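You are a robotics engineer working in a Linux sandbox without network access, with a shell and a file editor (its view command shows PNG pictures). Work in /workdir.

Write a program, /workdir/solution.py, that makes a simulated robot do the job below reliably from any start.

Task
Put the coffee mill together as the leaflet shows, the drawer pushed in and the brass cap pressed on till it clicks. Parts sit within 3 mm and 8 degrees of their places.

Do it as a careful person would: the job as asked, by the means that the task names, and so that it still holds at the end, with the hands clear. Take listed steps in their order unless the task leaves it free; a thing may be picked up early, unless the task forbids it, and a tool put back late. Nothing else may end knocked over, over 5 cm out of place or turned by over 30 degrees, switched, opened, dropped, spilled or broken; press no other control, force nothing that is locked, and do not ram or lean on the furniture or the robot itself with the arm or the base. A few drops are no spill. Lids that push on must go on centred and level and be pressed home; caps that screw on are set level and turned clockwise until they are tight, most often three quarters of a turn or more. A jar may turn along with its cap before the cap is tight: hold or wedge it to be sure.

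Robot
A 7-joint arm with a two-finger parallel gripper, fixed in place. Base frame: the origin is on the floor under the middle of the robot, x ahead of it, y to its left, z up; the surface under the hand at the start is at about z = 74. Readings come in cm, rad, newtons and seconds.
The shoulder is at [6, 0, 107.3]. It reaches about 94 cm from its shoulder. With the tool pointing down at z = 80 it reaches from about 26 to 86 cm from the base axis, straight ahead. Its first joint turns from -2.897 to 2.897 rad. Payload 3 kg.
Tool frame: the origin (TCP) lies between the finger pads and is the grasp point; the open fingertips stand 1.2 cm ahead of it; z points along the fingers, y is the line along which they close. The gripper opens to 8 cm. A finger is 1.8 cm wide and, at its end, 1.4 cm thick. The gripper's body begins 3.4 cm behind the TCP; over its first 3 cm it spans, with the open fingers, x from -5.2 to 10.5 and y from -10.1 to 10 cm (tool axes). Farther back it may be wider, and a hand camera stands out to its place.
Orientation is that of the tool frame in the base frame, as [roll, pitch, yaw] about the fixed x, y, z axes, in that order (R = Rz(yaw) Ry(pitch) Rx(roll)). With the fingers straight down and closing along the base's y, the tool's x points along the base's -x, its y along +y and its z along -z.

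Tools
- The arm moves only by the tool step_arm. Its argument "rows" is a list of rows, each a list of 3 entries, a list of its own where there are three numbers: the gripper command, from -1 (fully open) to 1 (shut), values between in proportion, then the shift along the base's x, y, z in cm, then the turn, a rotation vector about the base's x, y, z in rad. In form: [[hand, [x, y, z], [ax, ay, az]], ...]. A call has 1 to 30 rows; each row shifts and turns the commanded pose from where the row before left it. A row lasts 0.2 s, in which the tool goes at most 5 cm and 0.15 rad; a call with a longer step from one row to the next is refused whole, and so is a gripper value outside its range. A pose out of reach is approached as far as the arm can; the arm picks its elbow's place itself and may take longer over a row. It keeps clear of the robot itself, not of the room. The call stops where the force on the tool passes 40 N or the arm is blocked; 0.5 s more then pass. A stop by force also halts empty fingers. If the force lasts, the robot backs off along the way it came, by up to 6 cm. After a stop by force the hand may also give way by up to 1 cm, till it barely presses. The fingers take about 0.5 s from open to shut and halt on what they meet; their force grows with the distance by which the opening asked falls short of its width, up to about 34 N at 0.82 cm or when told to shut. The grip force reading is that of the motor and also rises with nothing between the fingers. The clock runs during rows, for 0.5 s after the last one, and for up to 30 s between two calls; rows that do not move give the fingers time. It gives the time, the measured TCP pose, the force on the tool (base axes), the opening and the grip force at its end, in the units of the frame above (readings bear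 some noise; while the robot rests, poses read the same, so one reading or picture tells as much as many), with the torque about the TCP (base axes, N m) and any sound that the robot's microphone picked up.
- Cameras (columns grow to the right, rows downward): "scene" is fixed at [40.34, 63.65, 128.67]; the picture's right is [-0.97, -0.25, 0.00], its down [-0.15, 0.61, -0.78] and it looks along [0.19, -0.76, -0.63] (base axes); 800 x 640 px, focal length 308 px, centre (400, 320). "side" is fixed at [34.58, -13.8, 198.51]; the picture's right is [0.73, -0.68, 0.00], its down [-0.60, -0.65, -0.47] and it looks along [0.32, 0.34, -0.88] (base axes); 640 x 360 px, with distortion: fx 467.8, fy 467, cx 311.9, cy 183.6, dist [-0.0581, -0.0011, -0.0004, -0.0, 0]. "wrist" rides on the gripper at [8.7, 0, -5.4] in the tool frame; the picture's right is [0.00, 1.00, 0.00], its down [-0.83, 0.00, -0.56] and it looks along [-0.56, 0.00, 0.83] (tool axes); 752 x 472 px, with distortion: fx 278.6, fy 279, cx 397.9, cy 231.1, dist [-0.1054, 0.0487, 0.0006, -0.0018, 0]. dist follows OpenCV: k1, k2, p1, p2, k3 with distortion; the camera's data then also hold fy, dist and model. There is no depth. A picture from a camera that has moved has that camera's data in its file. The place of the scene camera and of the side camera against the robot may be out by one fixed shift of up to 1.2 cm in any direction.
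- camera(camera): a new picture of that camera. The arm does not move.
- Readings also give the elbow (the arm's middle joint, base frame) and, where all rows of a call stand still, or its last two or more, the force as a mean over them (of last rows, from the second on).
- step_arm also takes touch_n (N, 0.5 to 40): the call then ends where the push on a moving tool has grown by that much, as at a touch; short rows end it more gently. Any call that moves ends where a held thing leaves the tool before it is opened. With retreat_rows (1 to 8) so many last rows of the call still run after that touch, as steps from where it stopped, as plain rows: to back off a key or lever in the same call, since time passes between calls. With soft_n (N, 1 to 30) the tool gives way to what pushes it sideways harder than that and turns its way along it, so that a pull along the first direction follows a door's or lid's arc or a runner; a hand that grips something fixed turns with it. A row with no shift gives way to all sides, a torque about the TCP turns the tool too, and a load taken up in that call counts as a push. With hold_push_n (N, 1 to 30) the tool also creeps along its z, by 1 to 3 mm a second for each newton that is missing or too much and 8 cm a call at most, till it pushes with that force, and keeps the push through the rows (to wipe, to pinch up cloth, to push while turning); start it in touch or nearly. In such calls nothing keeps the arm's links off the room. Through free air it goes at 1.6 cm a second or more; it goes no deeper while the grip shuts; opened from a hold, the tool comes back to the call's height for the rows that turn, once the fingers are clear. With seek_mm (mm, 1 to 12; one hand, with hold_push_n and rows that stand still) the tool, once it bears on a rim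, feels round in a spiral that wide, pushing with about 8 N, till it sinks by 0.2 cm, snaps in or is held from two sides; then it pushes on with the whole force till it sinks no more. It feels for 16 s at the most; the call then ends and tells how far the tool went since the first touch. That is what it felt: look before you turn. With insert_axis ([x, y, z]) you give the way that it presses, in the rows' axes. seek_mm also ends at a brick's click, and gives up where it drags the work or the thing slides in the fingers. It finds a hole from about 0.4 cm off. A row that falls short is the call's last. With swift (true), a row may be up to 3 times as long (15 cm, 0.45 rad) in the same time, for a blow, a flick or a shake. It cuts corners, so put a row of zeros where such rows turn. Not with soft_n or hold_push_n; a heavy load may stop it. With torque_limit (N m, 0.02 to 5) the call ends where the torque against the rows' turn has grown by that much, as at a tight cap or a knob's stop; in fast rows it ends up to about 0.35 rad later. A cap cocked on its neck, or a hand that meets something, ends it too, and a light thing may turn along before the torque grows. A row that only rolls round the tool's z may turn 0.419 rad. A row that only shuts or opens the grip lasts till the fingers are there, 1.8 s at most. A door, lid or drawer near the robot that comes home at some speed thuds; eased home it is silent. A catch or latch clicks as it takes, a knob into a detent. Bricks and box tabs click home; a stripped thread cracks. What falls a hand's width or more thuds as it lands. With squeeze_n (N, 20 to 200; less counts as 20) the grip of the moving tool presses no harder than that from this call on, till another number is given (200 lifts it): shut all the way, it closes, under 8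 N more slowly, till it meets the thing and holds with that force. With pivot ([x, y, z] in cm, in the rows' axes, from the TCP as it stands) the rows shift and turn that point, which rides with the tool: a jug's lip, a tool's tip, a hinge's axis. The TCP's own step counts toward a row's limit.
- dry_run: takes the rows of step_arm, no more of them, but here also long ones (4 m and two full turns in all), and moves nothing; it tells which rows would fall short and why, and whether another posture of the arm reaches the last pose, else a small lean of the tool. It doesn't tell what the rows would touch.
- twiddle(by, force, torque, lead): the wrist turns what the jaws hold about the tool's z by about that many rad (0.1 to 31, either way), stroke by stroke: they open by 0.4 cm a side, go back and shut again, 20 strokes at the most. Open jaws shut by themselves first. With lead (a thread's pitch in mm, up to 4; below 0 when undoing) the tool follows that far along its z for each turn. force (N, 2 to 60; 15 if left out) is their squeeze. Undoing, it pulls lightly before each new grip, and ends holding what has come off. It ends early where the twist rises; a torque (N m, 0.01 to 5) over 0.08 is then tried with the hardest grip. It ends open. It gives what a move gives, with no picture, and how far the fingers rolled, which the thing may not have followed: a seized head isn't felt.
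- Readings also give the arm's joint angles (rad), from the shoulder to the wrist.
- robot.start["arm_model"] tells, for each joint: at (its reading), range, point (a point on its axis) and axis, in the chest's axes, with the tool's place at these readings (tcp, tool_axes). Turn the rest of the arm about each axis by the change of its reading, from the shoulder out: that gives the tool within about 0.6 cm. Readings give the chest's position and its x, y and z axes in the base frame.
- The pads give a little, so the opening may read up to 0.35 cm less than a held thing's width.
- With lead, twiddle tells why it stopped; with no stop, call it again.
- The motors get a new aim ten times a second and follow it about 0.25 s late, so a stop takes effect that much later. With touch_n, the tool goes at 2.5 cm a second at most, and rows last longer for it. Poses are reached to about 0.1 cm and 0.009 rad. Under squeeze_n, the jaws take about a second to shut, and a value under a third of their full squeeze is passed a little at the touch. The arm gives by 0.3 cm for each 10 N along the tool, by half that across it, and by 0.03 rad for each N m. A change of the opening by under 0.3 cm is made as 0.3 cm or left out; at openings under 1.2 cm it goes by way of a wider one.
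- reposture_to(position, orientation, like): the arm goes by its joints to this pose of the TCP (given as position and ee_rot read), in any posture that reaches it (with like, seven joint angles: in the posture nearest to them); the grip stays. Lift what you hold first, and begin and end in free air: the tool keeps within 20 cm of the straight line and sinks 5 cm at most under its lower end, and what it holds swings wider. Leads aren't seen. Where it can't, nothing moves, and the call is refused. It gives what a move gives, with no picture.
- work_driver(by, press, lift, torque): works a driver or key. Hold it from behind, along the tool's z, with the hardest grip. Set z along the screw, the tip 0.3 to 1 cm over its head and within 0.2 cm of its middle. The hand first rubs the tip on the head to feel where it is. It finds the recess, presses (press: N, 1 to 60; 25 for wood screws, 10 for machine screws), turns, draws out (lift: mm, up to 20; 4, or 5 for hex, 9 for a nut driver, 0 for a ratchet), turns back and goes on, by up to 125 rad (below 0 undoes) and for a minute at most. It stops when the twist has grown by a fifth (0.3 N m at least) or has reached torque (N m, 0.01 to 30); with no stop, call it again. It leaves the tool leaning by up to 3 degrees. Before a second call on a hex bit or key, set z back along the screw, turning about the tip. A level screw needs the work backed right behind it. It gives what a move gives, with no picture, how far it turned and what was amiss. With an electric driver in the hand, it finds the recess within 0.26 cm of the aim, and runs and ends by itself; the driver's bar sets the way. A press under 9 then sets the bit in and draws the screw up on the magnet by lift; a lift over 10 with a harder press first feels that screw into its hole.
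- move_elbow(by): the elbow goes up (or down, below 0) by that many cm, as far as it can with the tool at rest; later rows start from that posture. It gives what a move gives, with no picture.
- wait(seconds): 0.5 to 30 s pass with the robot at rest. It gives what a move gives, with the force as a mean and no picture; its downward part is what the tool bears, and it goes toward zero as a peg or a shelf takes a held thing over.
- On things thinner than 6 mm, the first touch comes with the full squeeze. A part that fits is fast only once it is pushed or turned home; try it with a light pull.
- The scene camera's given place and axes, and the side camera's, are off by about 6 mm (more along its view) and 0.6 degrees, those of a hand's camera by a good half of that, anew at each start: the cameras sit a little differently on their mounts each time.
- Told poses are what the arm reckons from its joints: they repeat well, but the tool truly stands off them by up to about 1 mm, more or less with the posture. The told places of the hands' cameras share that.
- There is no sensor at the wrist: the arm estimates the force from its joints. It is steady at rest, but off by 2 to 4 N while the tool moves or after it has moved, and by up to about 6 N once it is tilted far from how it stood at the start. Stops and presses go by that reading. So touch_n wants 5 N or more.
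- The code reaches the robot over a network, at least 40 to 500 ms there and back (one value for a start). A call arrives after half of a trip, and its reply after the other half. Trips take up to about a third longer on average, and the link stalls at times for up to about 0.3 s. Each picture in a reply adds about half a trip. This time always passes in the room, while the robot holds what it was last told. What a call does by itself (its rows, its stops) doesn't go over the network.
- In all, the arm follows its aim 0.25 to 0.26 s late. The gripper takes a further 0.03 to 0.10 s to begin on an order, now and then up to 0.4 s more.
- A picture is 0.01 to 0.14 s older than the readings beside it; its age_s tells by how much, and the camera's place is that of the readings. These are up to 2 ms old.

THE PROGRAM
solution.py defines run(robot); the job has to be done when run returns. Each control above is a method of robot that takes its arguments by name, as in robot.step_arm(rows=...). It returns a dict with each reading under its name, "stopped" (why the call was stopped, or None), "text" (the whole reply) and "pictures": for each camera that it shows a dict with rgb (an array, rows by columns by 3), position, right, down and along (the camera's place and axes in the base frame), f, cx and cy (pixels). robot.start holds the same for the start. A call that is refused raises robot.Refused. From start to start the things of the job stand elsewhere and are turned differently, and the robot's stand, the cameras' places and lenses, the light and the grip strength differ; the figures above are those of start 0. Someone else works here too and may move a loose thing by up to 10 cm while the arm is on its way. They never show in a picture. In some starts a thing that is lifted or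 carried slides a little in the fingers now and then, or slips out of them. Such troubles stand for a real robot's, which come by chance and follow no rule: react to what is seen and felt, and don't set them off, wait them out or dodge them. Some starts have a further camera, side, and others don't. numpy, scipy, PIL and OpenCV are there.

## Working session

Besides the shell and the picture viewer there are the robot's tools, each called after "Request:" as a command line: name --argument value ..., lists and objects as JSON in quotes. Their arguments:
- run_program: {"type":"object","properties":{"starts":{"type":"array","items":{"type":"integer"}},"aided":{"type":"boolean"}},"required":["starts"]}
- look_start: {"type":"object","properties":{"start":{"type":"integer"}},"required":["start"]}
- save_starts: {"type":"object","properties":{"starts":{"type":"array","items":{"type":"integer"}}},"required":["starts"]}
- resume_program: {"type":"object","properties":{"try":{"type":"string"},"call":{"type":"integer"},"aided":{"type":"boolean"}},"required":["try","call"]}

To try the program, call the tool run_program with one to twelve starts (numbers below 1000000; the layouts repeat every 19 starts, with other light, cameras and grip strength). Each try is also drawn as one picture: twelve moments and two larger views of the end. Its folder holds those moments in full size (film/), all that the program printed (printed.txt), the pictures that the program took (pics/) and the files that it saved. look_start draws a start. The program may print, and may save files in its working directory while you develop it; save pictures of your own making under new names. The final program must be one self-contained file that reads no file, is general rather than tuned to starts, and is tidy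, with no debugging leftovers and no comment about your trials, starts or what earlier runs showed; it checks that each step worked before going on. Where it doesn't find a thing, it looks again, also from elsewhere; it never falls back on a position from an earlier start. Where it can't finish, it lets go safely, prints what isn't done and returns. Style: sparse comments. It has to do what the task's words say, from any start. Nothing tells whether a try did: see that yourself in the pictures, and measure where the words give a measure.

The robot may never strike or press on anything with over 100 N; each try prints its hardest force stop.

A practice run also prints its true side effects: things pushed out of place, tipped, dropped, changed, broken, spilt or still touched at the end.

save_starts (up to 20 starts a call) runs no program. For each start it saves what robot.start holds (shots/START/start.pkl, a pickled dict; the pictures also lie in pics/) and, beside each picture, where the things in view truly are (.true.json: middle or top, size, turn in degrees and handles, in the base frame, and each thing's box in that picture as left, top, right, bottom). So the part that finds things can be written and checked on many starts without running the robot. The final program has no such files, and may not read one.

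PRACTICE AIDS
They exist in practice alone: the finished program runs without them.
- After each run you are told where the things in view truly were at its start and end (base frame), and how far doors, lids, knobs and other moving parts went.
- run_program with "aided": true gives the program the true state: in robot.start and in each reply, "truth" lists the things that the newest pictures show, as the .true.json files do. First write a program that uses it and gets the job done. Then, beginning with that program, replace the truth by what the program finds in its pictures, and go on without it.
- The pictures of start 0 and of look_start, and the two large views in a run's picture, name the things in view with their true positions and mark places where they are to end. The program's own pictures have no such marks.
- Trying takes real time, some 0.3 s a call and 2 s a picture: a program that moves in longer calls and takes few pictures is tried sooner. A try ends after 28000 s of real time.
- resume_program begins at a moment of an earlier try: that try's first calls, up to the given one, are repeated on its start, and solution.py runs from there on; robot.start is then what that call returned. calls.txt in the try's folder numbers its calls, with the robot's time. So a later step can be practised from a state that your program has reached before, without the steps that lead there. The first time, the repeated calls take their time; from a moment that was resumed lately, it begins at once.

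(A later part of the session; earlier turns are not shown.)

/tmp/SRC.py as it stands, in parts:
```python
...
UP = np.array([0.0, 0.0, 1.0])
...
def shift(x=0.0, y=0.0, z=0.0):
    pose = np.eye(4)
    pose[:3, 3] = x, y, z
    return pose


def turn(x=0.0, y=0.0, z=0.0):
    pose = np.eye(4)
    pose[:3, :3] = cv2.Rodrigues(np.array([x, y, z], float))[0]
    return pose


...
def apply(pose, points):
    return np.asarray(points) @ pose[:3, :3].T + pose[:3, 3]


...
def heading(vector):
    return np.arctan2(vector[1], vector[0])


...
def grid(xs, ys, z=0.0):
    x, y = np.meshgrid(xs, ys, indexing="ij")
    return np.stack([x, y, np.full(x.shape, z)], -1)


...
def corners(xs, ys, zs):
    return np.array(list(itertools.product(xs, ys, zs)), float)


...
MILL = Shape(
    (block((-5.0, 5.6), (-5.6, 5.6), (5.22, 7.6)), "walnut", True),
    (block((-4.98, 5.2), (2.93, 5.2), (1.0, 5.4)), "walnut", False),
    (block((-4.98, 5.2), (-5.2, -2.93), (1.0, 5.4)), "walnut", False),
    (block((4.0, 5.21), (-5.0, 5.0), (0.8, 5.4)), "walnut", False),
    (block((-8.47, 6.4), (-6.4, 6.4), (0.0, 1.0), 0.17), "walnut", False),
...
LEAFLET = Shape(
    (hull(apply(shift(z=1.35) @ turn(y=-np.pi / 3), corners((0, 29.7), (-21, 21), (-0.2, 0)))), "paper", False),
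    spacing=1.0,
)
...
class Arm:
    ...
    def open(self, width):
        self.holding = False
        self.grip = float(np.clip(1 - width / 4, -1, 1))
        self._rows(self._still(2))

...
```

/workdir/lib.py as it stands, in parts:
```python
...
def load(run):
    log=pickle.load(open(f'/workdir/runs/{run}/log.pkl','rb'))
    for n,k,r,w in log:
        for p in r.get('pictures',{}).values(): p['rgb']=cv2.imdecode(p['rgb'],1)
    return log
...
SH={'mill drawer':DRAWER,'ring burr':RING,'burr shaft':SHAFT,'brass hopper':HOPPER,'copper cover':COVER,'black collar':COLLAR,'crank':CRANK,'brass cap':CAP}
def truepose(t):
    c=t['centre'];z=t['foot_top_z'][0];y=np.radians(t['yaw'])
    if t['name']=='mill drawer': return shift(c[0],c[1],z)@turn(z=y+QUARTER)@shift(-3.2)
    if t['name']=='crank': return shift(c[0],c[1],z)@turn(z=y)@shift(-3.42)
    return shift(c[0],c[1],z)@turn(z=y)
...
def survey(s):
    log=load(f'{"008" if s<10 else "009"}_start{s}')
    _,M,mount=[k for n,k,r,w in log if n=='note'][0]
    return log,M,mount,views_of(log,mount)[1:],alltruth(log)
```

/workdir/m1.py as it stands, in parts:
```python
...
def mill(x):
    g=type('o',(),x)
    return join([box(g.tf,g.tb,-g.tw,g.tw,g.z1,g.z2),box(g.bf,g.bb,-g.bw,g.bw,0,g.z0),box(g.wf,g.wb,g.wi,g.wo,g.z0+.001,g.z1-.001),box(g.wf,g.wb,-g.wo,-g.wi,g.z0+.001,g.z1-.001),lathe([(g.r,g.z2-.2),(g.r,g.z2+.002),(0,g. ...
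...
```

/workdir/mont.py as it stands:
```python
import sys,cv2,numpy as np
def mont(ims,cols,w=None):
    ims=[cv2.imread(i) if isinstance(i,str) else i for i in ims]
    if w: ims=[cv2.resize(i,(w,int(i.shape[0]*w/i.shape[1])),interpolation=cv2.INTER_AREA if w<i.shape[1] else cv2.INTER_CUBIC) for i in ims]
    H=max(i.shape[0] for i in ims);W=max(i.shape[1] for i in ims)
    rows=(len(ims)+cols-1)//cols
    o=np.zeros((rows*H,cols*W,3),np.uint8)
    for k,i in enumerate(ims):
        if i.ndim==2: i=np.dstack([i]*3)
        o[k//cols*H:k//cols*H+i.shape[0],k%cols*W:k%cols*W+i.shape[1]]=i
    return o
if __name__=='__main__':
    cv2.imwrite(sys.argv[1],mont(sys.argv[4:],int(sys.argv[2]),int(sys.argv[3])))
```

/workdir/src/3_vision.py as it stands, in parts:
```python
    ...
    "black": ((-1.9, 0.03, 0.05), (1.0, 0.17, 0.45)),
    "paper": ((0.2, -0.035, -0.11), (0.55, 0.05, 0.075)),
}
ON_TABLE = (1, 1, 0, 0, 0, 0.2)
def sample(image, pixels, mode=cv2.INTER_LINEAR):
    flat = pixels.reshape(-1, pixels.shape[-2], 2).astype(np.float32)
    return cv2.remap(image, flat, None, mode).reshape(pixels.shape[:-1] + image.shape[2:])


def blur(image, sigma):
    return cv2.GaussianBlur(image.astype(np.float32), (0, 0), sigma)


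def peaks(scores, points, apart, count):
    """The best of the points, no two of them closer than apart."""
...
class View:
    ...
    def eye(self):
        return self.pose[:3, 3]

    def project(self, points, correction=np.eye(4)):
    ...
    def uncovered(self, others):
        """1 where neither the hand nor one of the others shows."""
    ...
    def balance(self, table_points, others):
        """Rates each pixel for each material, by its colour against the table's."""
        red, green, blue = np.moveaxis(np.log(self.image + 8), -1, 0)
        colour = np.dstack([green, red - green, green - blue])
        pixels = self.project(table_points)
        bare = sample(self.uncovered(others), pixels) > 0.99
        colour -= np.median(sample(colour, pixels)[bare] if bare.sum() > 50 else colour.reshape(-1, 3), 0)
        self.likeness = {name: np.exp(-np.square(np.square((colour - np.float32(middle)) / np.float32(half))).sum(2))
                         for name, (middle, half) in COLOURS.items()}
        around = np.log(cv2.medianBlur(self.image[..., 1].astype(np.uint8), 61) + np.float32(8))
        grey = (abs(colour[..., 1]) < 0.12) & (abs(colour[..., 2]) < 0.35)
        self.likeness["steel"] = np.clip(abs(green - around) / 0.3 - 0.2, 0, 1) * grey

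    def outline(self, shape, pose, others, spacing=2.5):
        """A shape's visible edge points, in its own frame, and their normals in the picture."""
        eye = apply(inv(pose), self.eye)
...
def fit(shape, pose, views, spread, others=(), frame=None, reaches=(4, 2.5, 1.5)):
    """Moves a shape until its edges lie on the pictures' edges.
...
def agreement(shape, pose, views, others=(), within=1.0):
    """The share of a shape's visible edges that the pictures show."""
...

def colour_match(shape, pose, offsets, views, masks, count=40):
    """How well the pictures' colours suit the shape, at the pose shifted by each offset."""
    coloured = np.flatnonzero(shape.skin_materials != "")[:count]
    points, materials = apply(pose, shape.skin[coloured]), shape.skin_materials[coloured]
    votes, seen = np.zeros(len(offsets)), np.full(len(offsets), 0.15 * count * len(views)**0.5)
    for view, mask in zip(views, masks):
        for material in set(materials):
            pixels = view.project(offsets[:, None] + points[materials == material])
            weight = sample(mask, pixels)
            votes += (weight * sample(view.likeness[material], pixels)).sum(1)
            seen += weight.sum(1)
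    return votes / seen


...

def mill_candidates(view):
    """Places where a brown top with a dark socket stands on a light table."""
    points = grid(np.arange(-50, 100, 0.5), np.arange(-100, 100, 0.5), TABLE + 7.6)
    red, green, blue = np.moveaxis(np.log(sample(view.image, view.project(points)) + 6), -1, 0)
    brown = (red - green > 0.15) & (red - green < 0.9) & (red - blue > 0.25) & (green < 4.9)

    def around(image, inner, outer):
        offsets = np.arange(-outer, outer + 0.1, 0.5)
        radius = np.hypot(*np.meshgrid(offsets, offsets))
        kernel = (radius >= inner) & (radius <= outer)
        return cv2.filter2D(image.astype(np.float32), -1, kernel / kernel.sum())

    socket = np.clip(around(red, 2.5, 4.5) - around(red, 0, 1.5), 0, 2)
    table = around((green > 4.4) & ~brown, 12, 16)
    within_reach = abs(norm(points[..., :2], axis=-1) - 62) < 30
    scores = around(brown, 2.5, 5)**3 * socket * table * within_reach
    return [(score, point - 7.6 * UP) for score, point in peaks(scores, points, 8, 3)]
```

View /workdir/v/a.png

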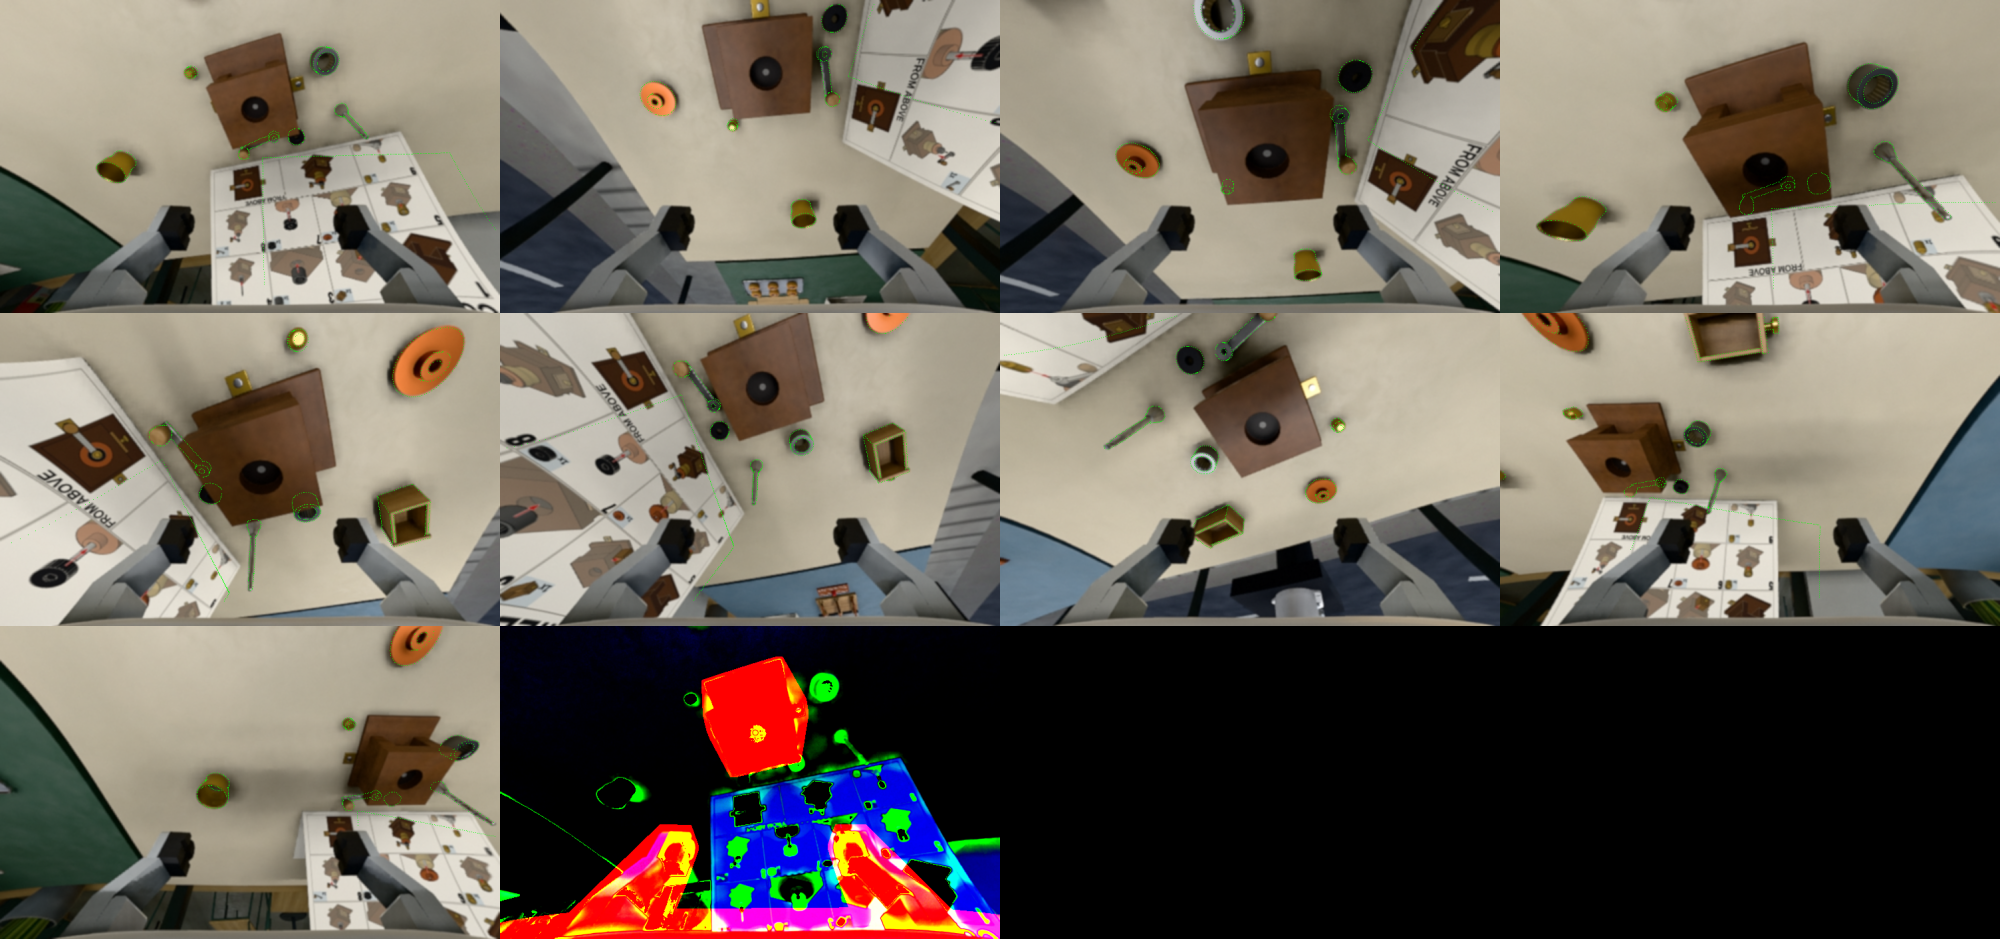

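```bash
cd /workdir && python3 - <<'E'
p='src/3_vision.py';s=open(p).read()
s=s.replace('''    "paper": ((0.2, -0.035, -0.11), (0.55, 0.05, 0.075)),
''','''    "paper": ((0.2, -0.04, -0.14), (0.55, 0.06, 0.105)),
    "table": ((-0.2, 0.0, 0.02), (0.6, 0.045, 0.075)),
''')
s=s.replace('''        self.likeness["steel"] = np.clip(abs(green - around) / 0.3 - 0.2, 0, 1) * grey
''','''        self.likeness["steel"] = np.clip(abs(green - around) / 0.3 - 0.2, 0, 1) * grey
        for glinting in ("steel", "iron"):
            self.likeness[glinting] = np.maximum(self.likeness[glinting], self.likeness["paper"])
''')
a=s.index('def colour_match');b=s.index('def mill_candidates')
s=s[:a]+'''def colour_match(points, materials, offsets, views, masks):
    """How well the pictures show these materials at these points, for each offset of them."""
    materials = np.broadcast_to(materials, len(points))
    votes, seen = np.zeros(len(offsets)), np.full(len(offsets), 0.15 * len(points) * len(views)**0.5)
    for view, mask in zip(views, masks):
        for material in set(materials) - {""}:
            pixels = view.project(offsets[:, None] + points[materials == material])
            weight = sample(mask, pixels)
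            votes += (weight * sample(view.likeness[material], pixels)).sum(1)
            seen += weight.sum(1)
    return votes / seen


def rating(shape, pose, views, others):
    masks = [view.uncovered(others) for view in views]
    colour = colour_match(apply(pose, shape.skin[:200]), shape.skin_materials[:200], np.zeros((1, 3)), views, masks)
    return colour[0] * agreement(shape, pose, views, others)


def search(shape, poses, area, views, others):
    """The best rated way for the shape to lie in the area, in one of the poses: (rating, pose)."""
    masks = [view.uncovered(others) for view in views]

    def plan_of(material, height):
        return colour_match(height * UP[None], material, area.reshape(-1, 3), views, masks).reshape(area.shape[:2])

    taken = blur(sum(plan_of(material, 0.7) for material in set(shape.skin_materials) - {""}), 1)
    places = area[(cv2.dilate(taken, np.ones((7, 7))) > 0.35) & (blur(plan_of("table", 0), 10) > 0.25)]
    guesses = []
    for pose in poses if len(places) else []:
        scores = colour_match(apply(pose, shape.skin[:60]), shape.skin_materials[:60], places, views, masks)
        guesses += [(score, shift(*place) @ pose) for score, place in peaks(scores, places, 2.5, 5)]
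    guesses = sorted(guesses, key=lambda guess: -guess[0])[:5 + len(poses) // 4]
    fitted = [fit(shape, pose, views, ON_TABLE, others, reaches=(9, 6, 3, 1.5))[0] for _, pose in guesses]
    return max(((rating(shape, pose, views, others), pose) for pose in fitted),
               key=lambda found: found[0], default=(0.0, None))


def find_leaflet(mill, views):
    """Looks behind the mill for the lower edge of a white board."""
    others = [(MILL, mill)]
    masks = [view.uncovered(others) for view in views]
    places = apply(mill, grid(np.arange(10, 32.0), np.arange(-24, 24.0)).reshape(-1, 3))
    inside = grid([0.4], np.arange(-20, 21.0), 2.0).reshape(-1, 3)
    outside = np.r_[inside - [1.4, 0, 0.7], corners([1.0] * 5, (-22.5, 22.5), [3.0])]
    guesses = []
    for yaw in heading(mill[:, 0]) + np.arange(-0.3, 0.31, 0.04):
        white, around = (colour_match(apply(turn(z=yaw), points), "paper", places, views, masks)
                         for points in (inside, outside))
        guesses.append(((white - around).max(), shift(*places[(white - around).argmax()]) @ turn(z=yaw)))
    return fit(LEAFLET, max(guesses, key=lambda guess: guess[0])[1], views, ON_TABLE, others, reaches=(9, 5, 2))[0]


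'''+s[b:]
open(p,'w').write(s)
E
cat > t1.py <<'E'
from lib import *
import time
res={}
for s in map(int,sys.argv[1:]):
    t0=time.time()
    log,M,mount,V,tr=survey(s)
    area=apply(M,grid(np.arange(-36,26,.5),np.arange(-54,54,.5)))
    others=[(MILL,M)]
    for v in V: v.balance(area[28:-20:3,20:-20:3].reshape(-1,3),others)
    L=find_leaflet(M,V)
    print(s,'leaflet',round(agreement(LEAFLET,L,V,others),2),(inv(M)@L)[:2,3].round(1),round(np.degrees(heading((inv(M)@L)[:,0])),1),end=' ')
    others.append((LEAFLET,L))
    for name in ('copper cover','mill drawer','brass hopper','ring burr','crank','black collar','brass cap','burr shaft'):
        sh=SH[name]
        poses=[turn(z=a)@shift(*-sh.middle*[1,1,0]) for a in (np.arange(24)*np.pi/12 if name in('crank','mill drawer') else [0])]
        r,T=search(sh,poses,area,V,others)
        e=inv(truepose(tr[name]))@T if name in tr and T is not None else np.eye(4)*np.nan
        bad=not norm(e[:2,3])<.4
        print(name.split()[-1][:4],round(r,2),f'BAD{e[:2,3].round(1)}' if bad else '',end='')
        if T is not None: others.append((sh,T))
    print(round(time.time()-t0,1),flush=True)
    pickle.dump((M,L,{n:truepose(t) for n,t in tr.items()}),open(f'v/lay{s}.pkl','wb'))
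E
export OMP_NUM_THREADS=1; python3 t1.py 0 1 2 3 4 5 6 7 8 9 > /tmp/a & python3 t1.py 10 11 12 13 14 15 16 17 18 > /tmp/b; wait; cat /tmp/a /tmp/b
```

```text
0 leaflet 0.52 [17.6  5.2] 10.7 cove 0.47 draw 0.42 hopp 0.53 burr 0.24 BAD[-21.2  55.8]cran 0.48 coll 0.57 cap 0.37 shaf 0.23 BAD[-45.3 -41.1]15.7
1 leaflet 0.51 [22.7  5.3] -6.7 cove 0.52 draw 0.59 hopp 0.53 burr 0.5 cran 0.42 coll 0.57 cap 0.58 shaf 0.49 14.8
2 leaflet 0.54 [22.4 -9.4] -1.0 cove 0.44 draw 0.52 hopp 0.58 burr 0.18 BAD[ 31.7 -62.3]cran 0.27 BAD[69.2 19.3]coll 0.69 cap 0.5 shaf 0.2 BAD[ 10.2 -45. ]16.0
3 leaflet 0.46 [16.4  2.3] -0.1 cove 0.51 draw 0.49 hopp 0.5 burr 0.57 cran 0.52 coll 0.67 cap 0.48 shaf 0.21 BAD[-50.7 -11.3]15.6
4 leaflet 0.44 [14.   6.4] -2.9 cove 0.55 draw 0.41 hopp 0.57 burr 0.6 cran 0.25 BAD[31.6 -6. ]coll 0.7 cap 0.38 shaf 0.6 15.0
5 leaflet 0.49 [21.  -0.7] -5.4 cove 0.53 draw 0.36 BAD[ 8.1 -0.2]hopp 0.65 burr 0.17 BAD[-23.   18.9]cran 0.2 BAD[25.4 11.9]coll 0.58 cap 0.48 shaf 0.55 14.5
6 leaflet 0.44 [21.3 -3.7] 5.5 cove 0.42 draw 0.56 hopp 0.56 burr 0.18 BAD[-12.3  32.1]cran 0.57 coll 0.54 cap 0.59 shaf 0.53 15.4
7 leaflet 0.44 [23.  -3.1] 2.8 cove 0.55 draw 0.53 hopp 0.45 burr 0.59 cran 0.49 coll 0.35 cap 0.36 shaf 0.5 13.9
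8 leaflet 0.5 [16.5  1.6] 3.4 cove 0.52 draw 0.52 hopp 0.54 burr 0.42 cran 0.56 coll 0.63 cap 0.53 shaf 0.54 14.6
9 leaflet 0.44 [22.5  6.2] 2.4 cove 0.46 draw 0.47 hopp 0.57 burr 0.48 cran 0.41 coll 0.52 cap 0.18 BAD[-0.2  0.8]shaf 0.62 14.2
10 leaflet 0.47 [20.  -9.7] -8.2 cove 0.46 draw 0.55 hopp 0.52 burr 0.22 BAD[  8.9 -59. ]cran 0.52 coll 0.58 cap 0.51 shaf 0.25 BAD[  3.6 -31.1]15.5
11 leaflet 0.44 [21.7  1.1] -1.8 cove 0.53 draw 0.51 hopp 0.54 burr 0.18 BAD[-28.6  54.7]cran 0.52 coll 0.57 cap 0.48 shaf 0.22 BAD[-39.3 -33.9]15.2
12 leaflet 0.46 [18.7  3.8] 0.4 cove 0.54 draw 0.5 hopp 0.45 burr 0.1 BAD[55.9  9.6]cran 0.59 coll 0.15 BAD[ 35.7 -14.6]cap 0.52 shaf 0.18 BAD[-51.1 -35.9]15.7
13 leaflet 0.33 [17.3  6.3] 1.0 cove 0.55 draw 0.61 hopp 0.58 burr 0.24 BAD[-38.8 -25.6]cran 0.6 coll 0.59 cap 0.42 shaf 0.27 BAD[ -7.1 -44.7]14.8
14 leaflet 0.46 [19.2 -2.5] -6.2 cove 0.52 draw 0.37 hopp 0.65 burr 0.54 cran 0.54 coll 0.58 cap 0.57 shaf 0.59 14.7
15 leaflet 0.4 [21.4 -6.6] -7.5 cove 0.52 draw 0.62 hopp 0.5 burr 0.6 cran 0.54 coll 0.42 cap 0.49 shaf 0.62 13.9
16 leaflet 0.4 [ 14.3 -11. ] -10.0 cove 0.46 draw 0.52 hopp 0.49 burr 0.52 cran 0.38 coll 0.36 cap 0.34 shaf 0.57 14.6
17 leaflet 0.48 [21.5 10. ] -7.7 cove 0.49 draw 0.28 hopp 0.5 burr 0.56 cran 0.53 coll 0.43 cap 0.51 shaf 0.59 14.2
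18 leaflet 0.66 [23.6 -5. ] -7.8 cove 0.49 BAD[ 0.4 -0.5]draw 0.54 BAD[0.2 0.8]hopp 0.64 BAD[-0.6 -0.3]burr 0.5 BAD[-0.2  0.7]cran 0.28 BAD[ 59.4 -32.5]coll 0.45 BAD[ 2.2 17.1]cap 0.26 BAD[-0.6  0.2]shaf 0.41 BAD[-0.3  0.6]14.9
```

```bash
cd /workdir && cat > t3.py <<'E'
from lib import *
ims=[]
for s in (0,2,5,12,9,18):
    log,M,mount,V,tr=survey(s)
    M,L,P=pickle.load(open(f'v/lay{s}.pkl','rb'))
    area=apply(M,grid(np.arange(-36,26,.5),np.arange(-54,54,.5)))
    others=[(MILL,M),(LEAFLET,L)]
    for v in V: v.balance(area[28:-20:3,20:-20:3].reshape(-1,3),others)
    masks=[v.uncovered(others) for v in V]
    f=lambda m,h:colour_match(h*UP[None],m,area.reshape(-1,3),V,masks).reshape(area.shape[:2])
    ims.append((np.dstack([f('table',0),f('iron',.7),f('steel',.7)])*255).astype(np.uint8))
cv2.imwrite('v/a.png',mont(ims,3,600))
E
python3 t3.py; cat runs/009_start18/calls.txt | cut -c1-250; python3 - <<'E'
from lib import *
log,M,mount,V,tr=survey(18)
for n,k,r,w in log:
    if n=='step_arm': print(r['position'],r['ee_rot'],r['stopped'],r['joint angles'])
E
```

```text
1 3.5 s step_arm
2 3.9 s camera
3 6.9 s step_arm
4 7.3 s camera
5 8.7 s step_arm
6 9.2 s camera
7 10.6 s step_arm
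8 11.0 s camera
9 12.4 s step_arm
10 12.8 s camera
11 14.2 s step_arm
12 14.7 s camera
13 16.1 s step_arm
14 17.2 s step_arm
15 17.7 s camera
16 21.4 s step_arm
17 21.9 s camera
18 23.3 s step_arm
19 23.8 s camera
[-8.9, 43.09, 103.59] [-3.139, -0.005, -2.684] None [0.278, -1.375, 1.208, 2.309, 1.182, 1.703, 0.592]
[2.65, 49.99, 102.28] [-3.141, 0.001, -2.868] None [-0.126, -1.475, 1.246, 2.18, 1.302, 1.777, 0.518]
[2.64, 49.99, 102.27] [3.14, 0.003, -2.866] None [-0.126, -1.477, 1.246, 2.182, 1.302, 1.775, 0.517]
[2.64, 49.99, 102.27] [3.14, 0.003, -2.866] None [-0.126, -1.477, 1.246, 2.182, 1.302, 1.775, 0.517]
[2.64, 49.99, 102.28] [3.14, 0.003, -2.866] None [-0.126, -1.477, 1.246, 2.182, 1.302, 1.775, 0.517]
[2.64, 49.99, 102.27] [3.14, 0.003, -2.866] None [-0.126, -1.477, 1.246, 2.182, 1.302, 1.775, 0.517]
[2.64, 49.99, 102.27] [3.14, 0.003, -2.866] None [-0.126, -1.477, 1.246, 2.182, 1.302, 1.775, 0.517]
[2.64, 49.99, 102.27] [3.14, 0.003, -2.866] None [-0.126, -1.477, 1.246, 2.182, 1.302, 1.775, 0.517]
[-5.01, 54.11, 99.97] [3.14, 0.0, -1.571] None [-0.082, -1.381, 1.365, 2.037, 1.309, 1.665, -0.579]
[-5.0, 54.1, 99.97] [3.14, 0.0, -1.573] None [-0.082, -1.381, 1.365, 2.037, 1.309, 1.665, -0.579]
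```

View /workdir/v/a.png

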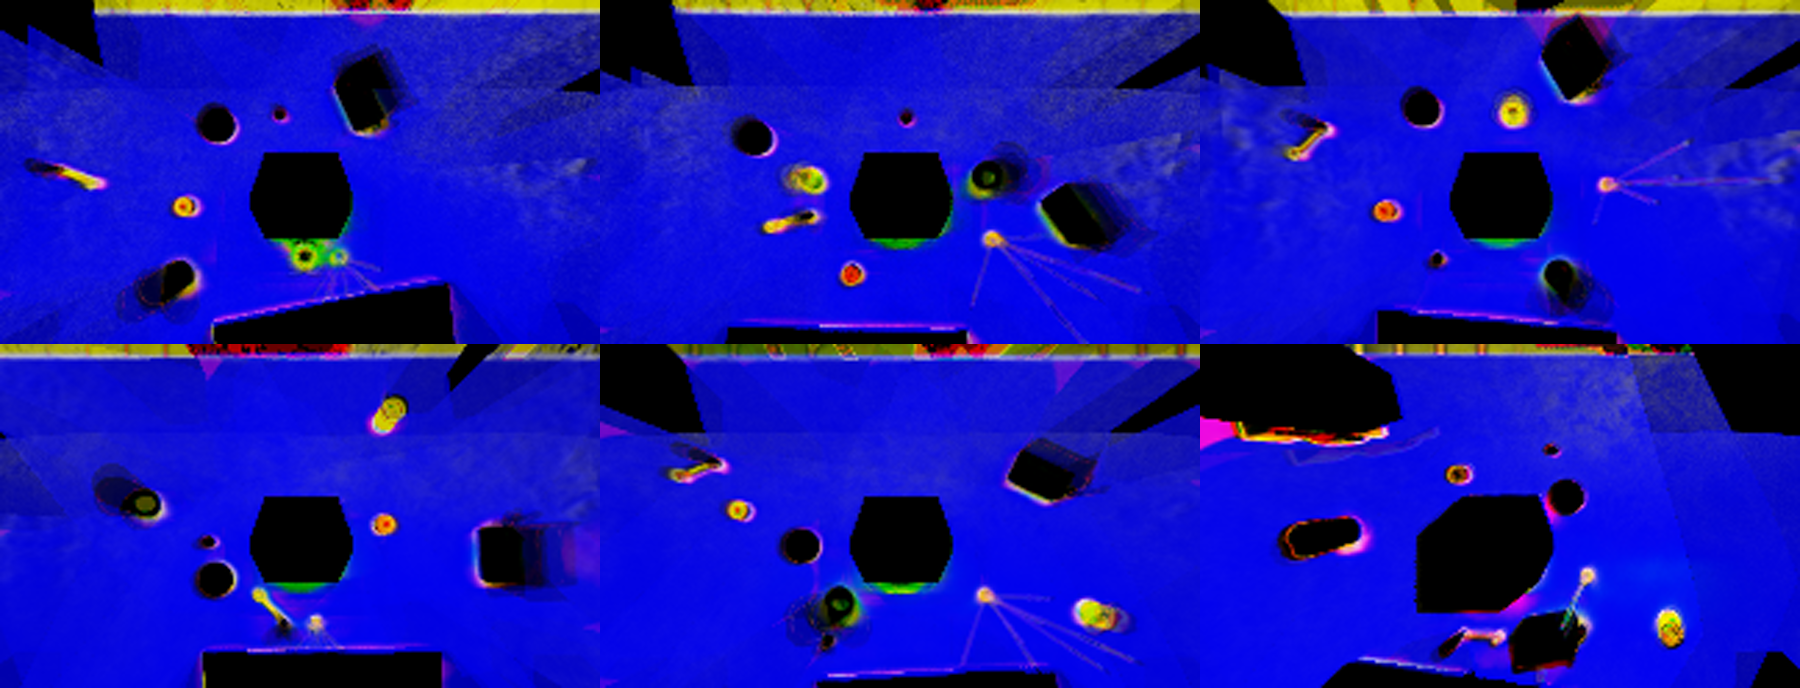

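```bash
cd /workdir && python3 - <<'E'
from lib import *
for s in range(20):
    st=pickle.load(open(f'shots/{s}/start.pkl','rb'))
    print(s,st['position'],st['ee_rot'],st['joint angles'],st['elbow'],st['chest position'])
print(st['arm_model'])
log,M,mount,V,tr=survey(18)
for n,k,r,w in log[1:4]:
    if n=='step_arm': print(r['text'],len(k['rows']))
log,M,mount,V,tr=survey(16)
for n,k,r,w in log[1:]:
    if n=='step_arm': print(r['position'],r['joint angles'],r['elbow'])
E
```

```text
0 [35.83, 43.02, 106.64] [-3.141, 0.0, 3.142] [0.956, -0.066, 0.009, 2.159, 0.0, 1.049, 0.965] [9.49, 5.11, 139.41] [0.01, 0.01, 107.29]
1 [18.95, 39.39, 111.12] [-3.141, 0.0, 3.142] [1.239, -0.435, 0.012, 2.412, 0.005, 1.166, 1.248] [3.99, -5.51, 139.39] [-0.01, -0.01, 107.3]
2 [27.28, -30.31, 101.9] [-3.141, -0.003, -3.136] [-0.904, -0.485, -0.054, 2.7, -0.035, 0.927, -0.935] [1.11, 5.6, 139.1] [0.01, 0.02, 107.3]
3 [47.96, 7.64, 106.96] [3.142, 0.0, -3.14] [0.164, -0.363, 0.014, 2.459, 0.007, 1.045, 0.173] [2.49, -0.5, 139.79] [-0.01, -0.0, 107.3]
4 [47.9, 7.95, 105.03] [3.139, 0.0, 3.14] [0.18, -0.342, 0.007, 2.491, 0.005, 0.991, 0.187] [3.21, -0.51, 139.79] [-0.02, 0.01, 107.3]
5 [47.55, -9.61, 102.5] [3.141, 0.0, -3.141] [-0.021, -0.312, -0.202, 2.529, -0.077, 0.922, -0.168] [3.9, -1.61, 139.9] [-0.01, 0.01, 107.29]
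6 [24.12, -33.33, 103.55] [-3.141, 0.0, -3.142] [-1.065, -0.478, -0.009, 2.649, -0.005, 0.97, -1.07] [2.5, 6.3, 139.2] [0.0, -0.0, 107.3]
7 [49.27, 19.26, 103.58] [-3.141, 0.0, 3.141] [0.419, -0.18, 0.0, 2.368, 0.0, 0.951, 0.419] [8.29, 1.02, 139.9] [0.01, -0.02, 107.3]
8 [38.09, 28.16, 105.32] [3.141, 0.0, 3.142] [0.719, -0.344, 0.0, 2.485, 0.0, 1.0, 0.719] [3.8, -1.9, 139.8] [0.01, 0.0, 107.29]
9 [47.91, -12.34, 100.91] [3.141, 0.0, -3.142] [0.155, -0.276, -0.438, 2.517, -0.148, 0.881, -0.173] [5.2, -3.7, 139.7] [0.0, 0.01, 107.3]
10 [38.2, -27.44, 106.65] [-3.141, 0.0, 3.14] [0.197, -0.557, -0.826, 2.454, -0.443, 1.127, -0.346] [-4.5, -8.3, 137.11] [0.01, -0.01, 107.29]
11 [30.09, 47.24, 111.32] [3.139, 0.0, -3.142] [1.066, -0.082, 0.031, 2.056, 0.003, 1.166, 1.098] [8.5, 5.03, 139.51] [0.0, -0.01, 107.3]
12 [51.13, -9.22, 103.04] [3.142, 0.0, -3.142] [0.145, -0.223, -0.339, 2.416, -0.091, 0.939, -0.133] [7.0, -2.6, 139.81] [0.01, -0.0, 107.3]
13 [34.4, 15.79, 111.73] [3.141, 0.0, 3.141] [0.461, -0.747, 0.04, 2.623, 0.028, 1.265, 0.482] [-7.99, -6.6, 136.09] [0.01, 0.0, 107.31]
14 [38.11, 15.23, 109.6] [-3.141, 0.0, 3.141] [0.438, -0.625, 0.003, 2.597, 0.002, 1.169, 0.44] [-4.7, -4.98, 137.79] [0.0, -0.0, 107.28]
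15 [40.19, 8.36, 109.51] [-3.142, 0.0, -3.14] [0.225, -0.637, 0.012, 2.609, 0.009, 1.171, 0.23] [-5.9, -2.59, 137.61] [0.02, 0.01, 107.31]
16 [40.67, 12.47, 110.67] [3.141, 0.0, -3.142] [0.314, -0.588, 0.028, 2.545, 0.017, 1.183, 0.332] [-4.2, -3.09, 138.2] [0.0, 0.0, 107.31]
17 [35.38, 33.57, 111.46] [-3.141, 0.0, 3.141] [0.846, -0.339, 0.005, 2.318, 0.002, 1.162, 0.85] [4.21, -2.0, 139.8] [0.0, 0.01, 107.31]
18 [-23.49, 33.65, 104.32] [3.141, 0.0, -3.141] [1.133, -0.579, 1.072, 2.407, 0.567, 1.11, 1.85] [-6.52, -9.61, 135.89] [0.02, 0.0, 107.33]
19 [53.78, -14.05, 110.18] [3.141, -0.002, 3.141] [0.243, -0.195, -0.499, 2.182, -0.103, 1.134, -0.206] [7.91, -3.6, 139.69] [0.01, 0.02, 107.3]
{'at': [0.24225, -0.19478, -0.49969, 2.18166, -0.10297, 1.13411, -0.2063], 'range': [[-2.86234, 2.86234], [-1.72788, 1.72788], [-2.86234, 2.86234], [0.10472, 3.03687], [-2.86234, 2.86234], [-0.57596, 3.12414], [-3.64774, 2.07694]], 'point': [[6.0, 0.0, 0.0], [6.0, 0.0, 0.0], [0.06, -1.47, 31.0], [7.91, -3.6, 32.4], [45.19, -12.25, 23.57], [45.19, -12.25, 23.57], [53.79, -14.05, 12.86]], 'axis': [[0.0, 0.0, 1.0], [-0.2399, 0.9708, 0.0], [-0.1879, -0.0464, 0.9811], [0.2458, 0.9649, 0.0927], [0.8867, -0.1852, -0.4237], [0.2043, 0.9789, -0.0004], [-0.0009, -0.0002, -1.0]], 'slides': [False, False, False, False, False, False, False], 'tcp': [53.78, -14.05, 2.86], 'tool_axes': [[-1.0, -0.0006, 0.0009], [-0.0006, 1.0, -0.0002], [-0.0009, -0.0002, -1.0]]}
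clock: 3.5
position: [-8.9, 43.09, 103.59]
ee_rot: [-3.139, -0.005, -2.684]
contact_force: [-2.3, 0.2, -0.3]
wrist_torque: [0.04, -0.33, -0.16]
opening: 7.99
grasp_force: 0.0
joint angles: [0.278, -1.375, 1.208, 2.309, 1.182, 1.703, 0.592]
elbow: [-25.39, -0.9, 116.32]
out of reach, approached as far as the arm can: row 6 (row 6: the arm would meet the robot's body; short by 3.1 cm and 0.087 rad)
joints allow a turn about the tool's z of: [1.571, 0.0]
chest position: [0.02, 0.01, 107.33]
chest axes: [[1.0, -0.0001, 0.0], [0.0001, 1.0, 0.0], [0.0, 0.0, 1.0]] 16
clock: 6.9
position: [2.65, 49.99, 102.28]
ee_rot: [-3.141, 0.001, -2.868]
contact_force: [-1.7, -1.0, 0.2]
wrist_torque: [0.15, -0.35, -0.08]
opening: 7.99
grasp_force: 0.1
joint angles: [-0.126, -1.475, 1.246, 2.18, 1.302, 1.777, 0.518]
elbow: [-24.01, 11.69, 112.9]
out of reach, approached as far as the arm can: row 5 (row 5: the arm would meet the robot's body; short by 3.4 cm and 0.052 rad)
joints allow a turn about the tool's z of: [0.524, 0.0]
chest position: [0.02, 0.0, 107.33]
chest axes: [[1.0, -0.0001, 0.0], [0.0001, 1.0, 0.0], [0.0, 0.0, 1.0]] 12
[55.46, 37.12, 102.04] [0.48, 0.26, 0.178, 1.864, -0.056, 1.023, 0.037] [19.5, 8.7, 135.68]
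[59.83, 34.18, 100.0] [0.569, 0.332, -0.002, 1.81, -0.007, 0.995, 1.33] [21.29, 9.7, 134.51]
[55.43, 38.39, 89.96] [0.632, 0.443, 0.03, 1.923, -0.012, 0.775, 1.426] [22.8, 12.58, 132.3]
[55.32, 35.76, 89.02] [0.387, 0.431, 0.251, 1.99, -0.159, 0.74, 0.086] [24.22, 9.62, 132.72]
[57.88, 35.34, 90.03] [0.136, 0.501, 0.497, 1.908, -0.325, 0.808, -1.333] [26.8, 6.8, 131.51]
[54.75, 40.33, 100.02] [0.175, 0.375, 0.574, 1.82, -0.232, 1.016, -1.299] [23.0, 7.5, 134.2]
[56.83, 36.96, 95.95] [-0.058, 0.476, 0.763, 1.869, -0.403, 0.953, -2.709] [26.1, 4.5, 132.7]
[34.31, 48.21, 100.07] [0.443, 0.134, 0.611, 2.121, -0.101, 0.911, 0.33] [13.8, 8.99, 137.71]
[68.32, 14.51, 100.07] [0.005, 0.349, 0.248, 1.796, -0.098, 1.007, -0.503] [24.3, 2.1, 134.29]
```

View /workdir/runs/009_start18/film.png

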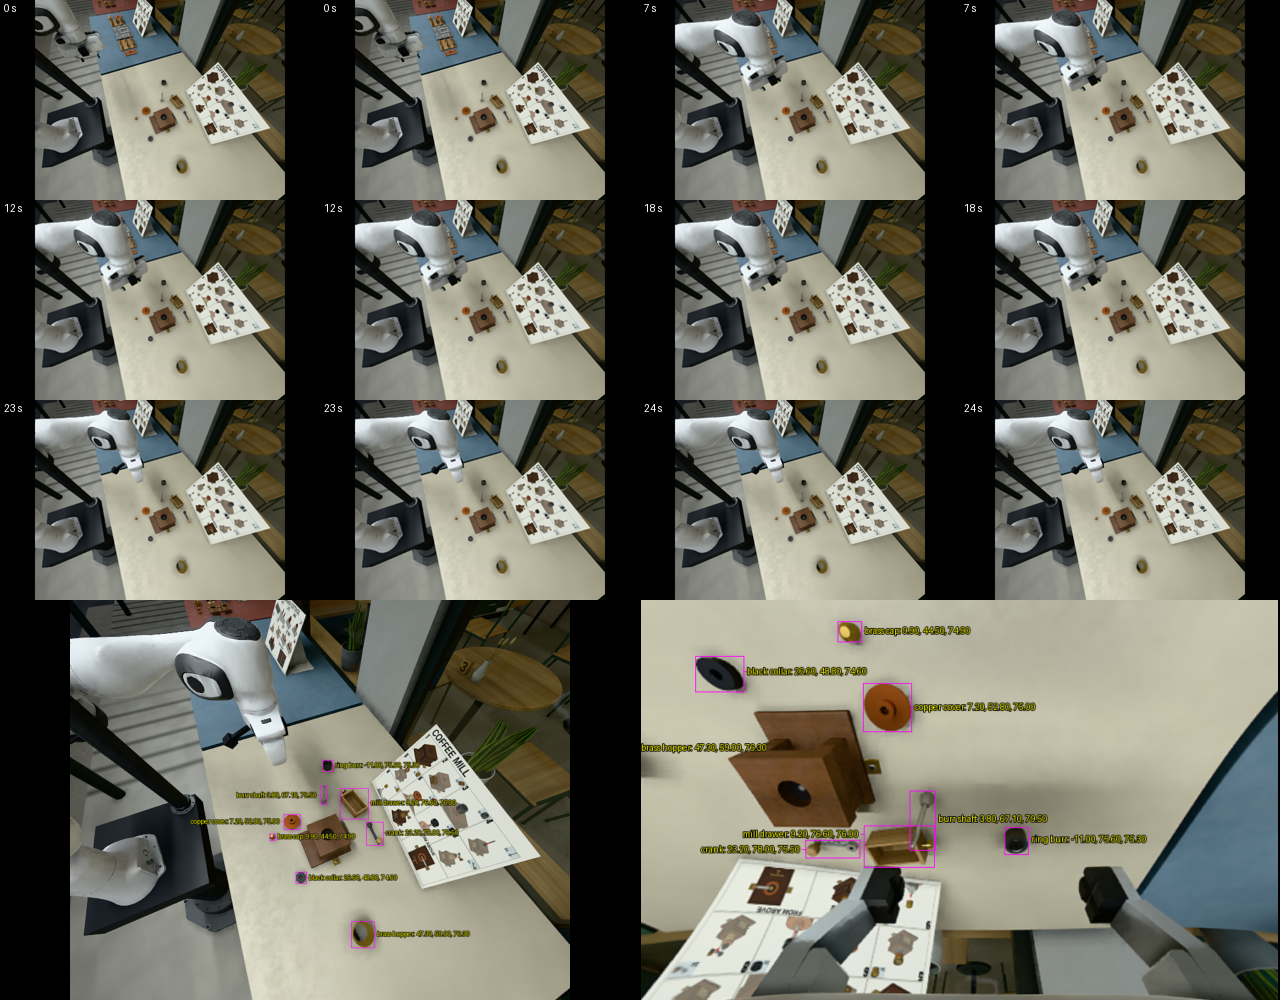

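Request:
save_starts --starts '[20,21,22,23,24,25,26,27,28,29,30,31,32,33,34,35,36,37,38,42]'

```text
shots/20: start.pkl, pics/000_scene.true.json, pics/000_wrist.true.json, pics/000_side.true.json
shots/21: start.pkl, pics/000_scene.true.json, pics/000_wrist.true.json, pics/000_side.true.json
shots/22: start.pkl, pics/000_scene.true.json, pics/000_wrist.true.json, pics/000_side.true.json
shots/23: start.pkl, pics/000_scene.true.json, pics/000_wrist.true.json, pics/000_side.true.json
shots/24: start.pkl, pics/000_scene.true.json, pics/000_wrist.true.json, pics/000_side.true.json
shots/25: start.pkl, pics/000_scene.true.json, pics/000_wrist.true.json, pics/000_side.true.json
shots/26: start.pkl, pics/000_scene.true.json, pics/000_wrist.true.json, pics/000_side.true.json
shots/27: start.pkl, pics/000_scene.true.json, pics/000_wrist.true.json, pics/000_side.true.json
shots/28: start.pkl, pics/000_scene.true.json, pics/000_wrist.true.json, pics/000_side.true.json
shots/29: start.pkl, pics/000_scene.true.json, pics/000_wrist.true.json, pics/000_side.true.json
shots/30: start.pkl, pics/000_scene.true.json, pics/000_wrist.true.json, pics/000_side.true.json
shots/31: start.pkl, pics/000_scene.true.json, pics/000_wrist.true.json, pics/000_side.true.json
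shots/32: start.pkl, pics/000_scene.true.json, pics/000_wrist.true.json, pics/000_side.true.json
shots/33: start.pkl, pics/000_scene.true.json, pics/000_wrist.true.json, pics/000_side.true.json
shots/34: start.pkl, pics/000_scene.true.json, pics/000_wrist.true.json, pics/000_side.true.json
shots/35: start.pkl, pics/000_scene.true.json, pics/000_wrist.true.json, pics/000_side.true.json
shots/36: start.pkl, pics/000_scene.true.json, pics/000_wrist.true.json, pics/000_side.true.json
shots/37: start.pkl, pics/000_scene.true.json, pics/000_wrist.true.json, pics/000_side.true.json
shots/38: start.pkl, pics/000_scene.true.json, pics/000_wrist.true.json, pics/000_side.true.json
shots/42: start.pkl, pics/000_scene.true.json, pics/000_wrist.true.json, pics/000_side.true.json
```

Request:
save_starts --starts '[61,80,99,118,57,76,95,51,70,89,53,72,56,75,94,54,73,41,60,79]'

```text
shots/61: start.pkl, pics/000_scene.true.json, pics/000_wrist.true.json, pics/000_side.true.json
shots/80: start.pkl, pics/000_scene.true.json, pics/000_wrist.true.json, pics/000_side.true.json
shots/99: start.pkl, pics/000_scene.true.json, pics/000_wrist.true.json, pics/000_side.true.json
shots/118: start.pkl, pics/000_scene.true.json, pics/000_wrist.true.json, pics/000_side.true.json
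shots/57: start.pkl, pics/000_scene.true.json, pics/000_wrist.true.json, pics/000_side.true.json
shots/76: start.pkl, pics/000_scene.true.json, pics/000_wrist.true.json, pics/000_side.true.json
shots/95: start.pkl, pics/000_scene.true.json, pics/000_wrist.true.json, pics/000_side.true.json
shots/51: start.pkl, pics/000_scene.true.json, pics/000_wrist.true.json, pics/000_side.true.json
shots/70: start.pkl, pics/000_scene.true.json, pics/000_wrist.true.json, pics/000_side.true.json
shots/89: start.pkl, pics/000_scene.true.json, pics/000_wrist.true.json, pics/000_side.true.json
shots/53: start.pkl, pics/000_scene.true.json, pics/000_wrist.true.json, pics/000_side.true.json
shots/72: start.pkl, pics/000_scene.true.json, pics/000_wrist.true.json, pics/000_side.true.json
shots/56: start.pkl, pics/000_scene.true.json, pics/000_wrist.true.json, pics/000_side.true.json
shots/75: start.pkl, pics/000_scene.true.json, pics/000_wrist.true.json, pics/000_side.true.json
shots/94: start.pkl, pics/000_scene.true.json, pics/000_wrist.true.json, pics/000_side.true.json
shots/54: start.pkl, pics/000_scene.true.json, pics/000_wrist.true.json, pics/000_side.true.json
shots/73: start.pkl, pics/000_scene.true.json, pics/000_wrist.true.json, pics/000_side.true.json
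shots/41: start.pkl, pics/000_scene.true.json, pics/000_wrist.true.json, pics/000_side.true.json
shots/60: start.pkl, pics/000_scene.true.json, pics/000_wrist.true.json, pics/000_side.true.json
shots/79: start.pkl, pics/000_scene.true.json, pics/000_wrist.true.json, pics/000_side.true.json
```

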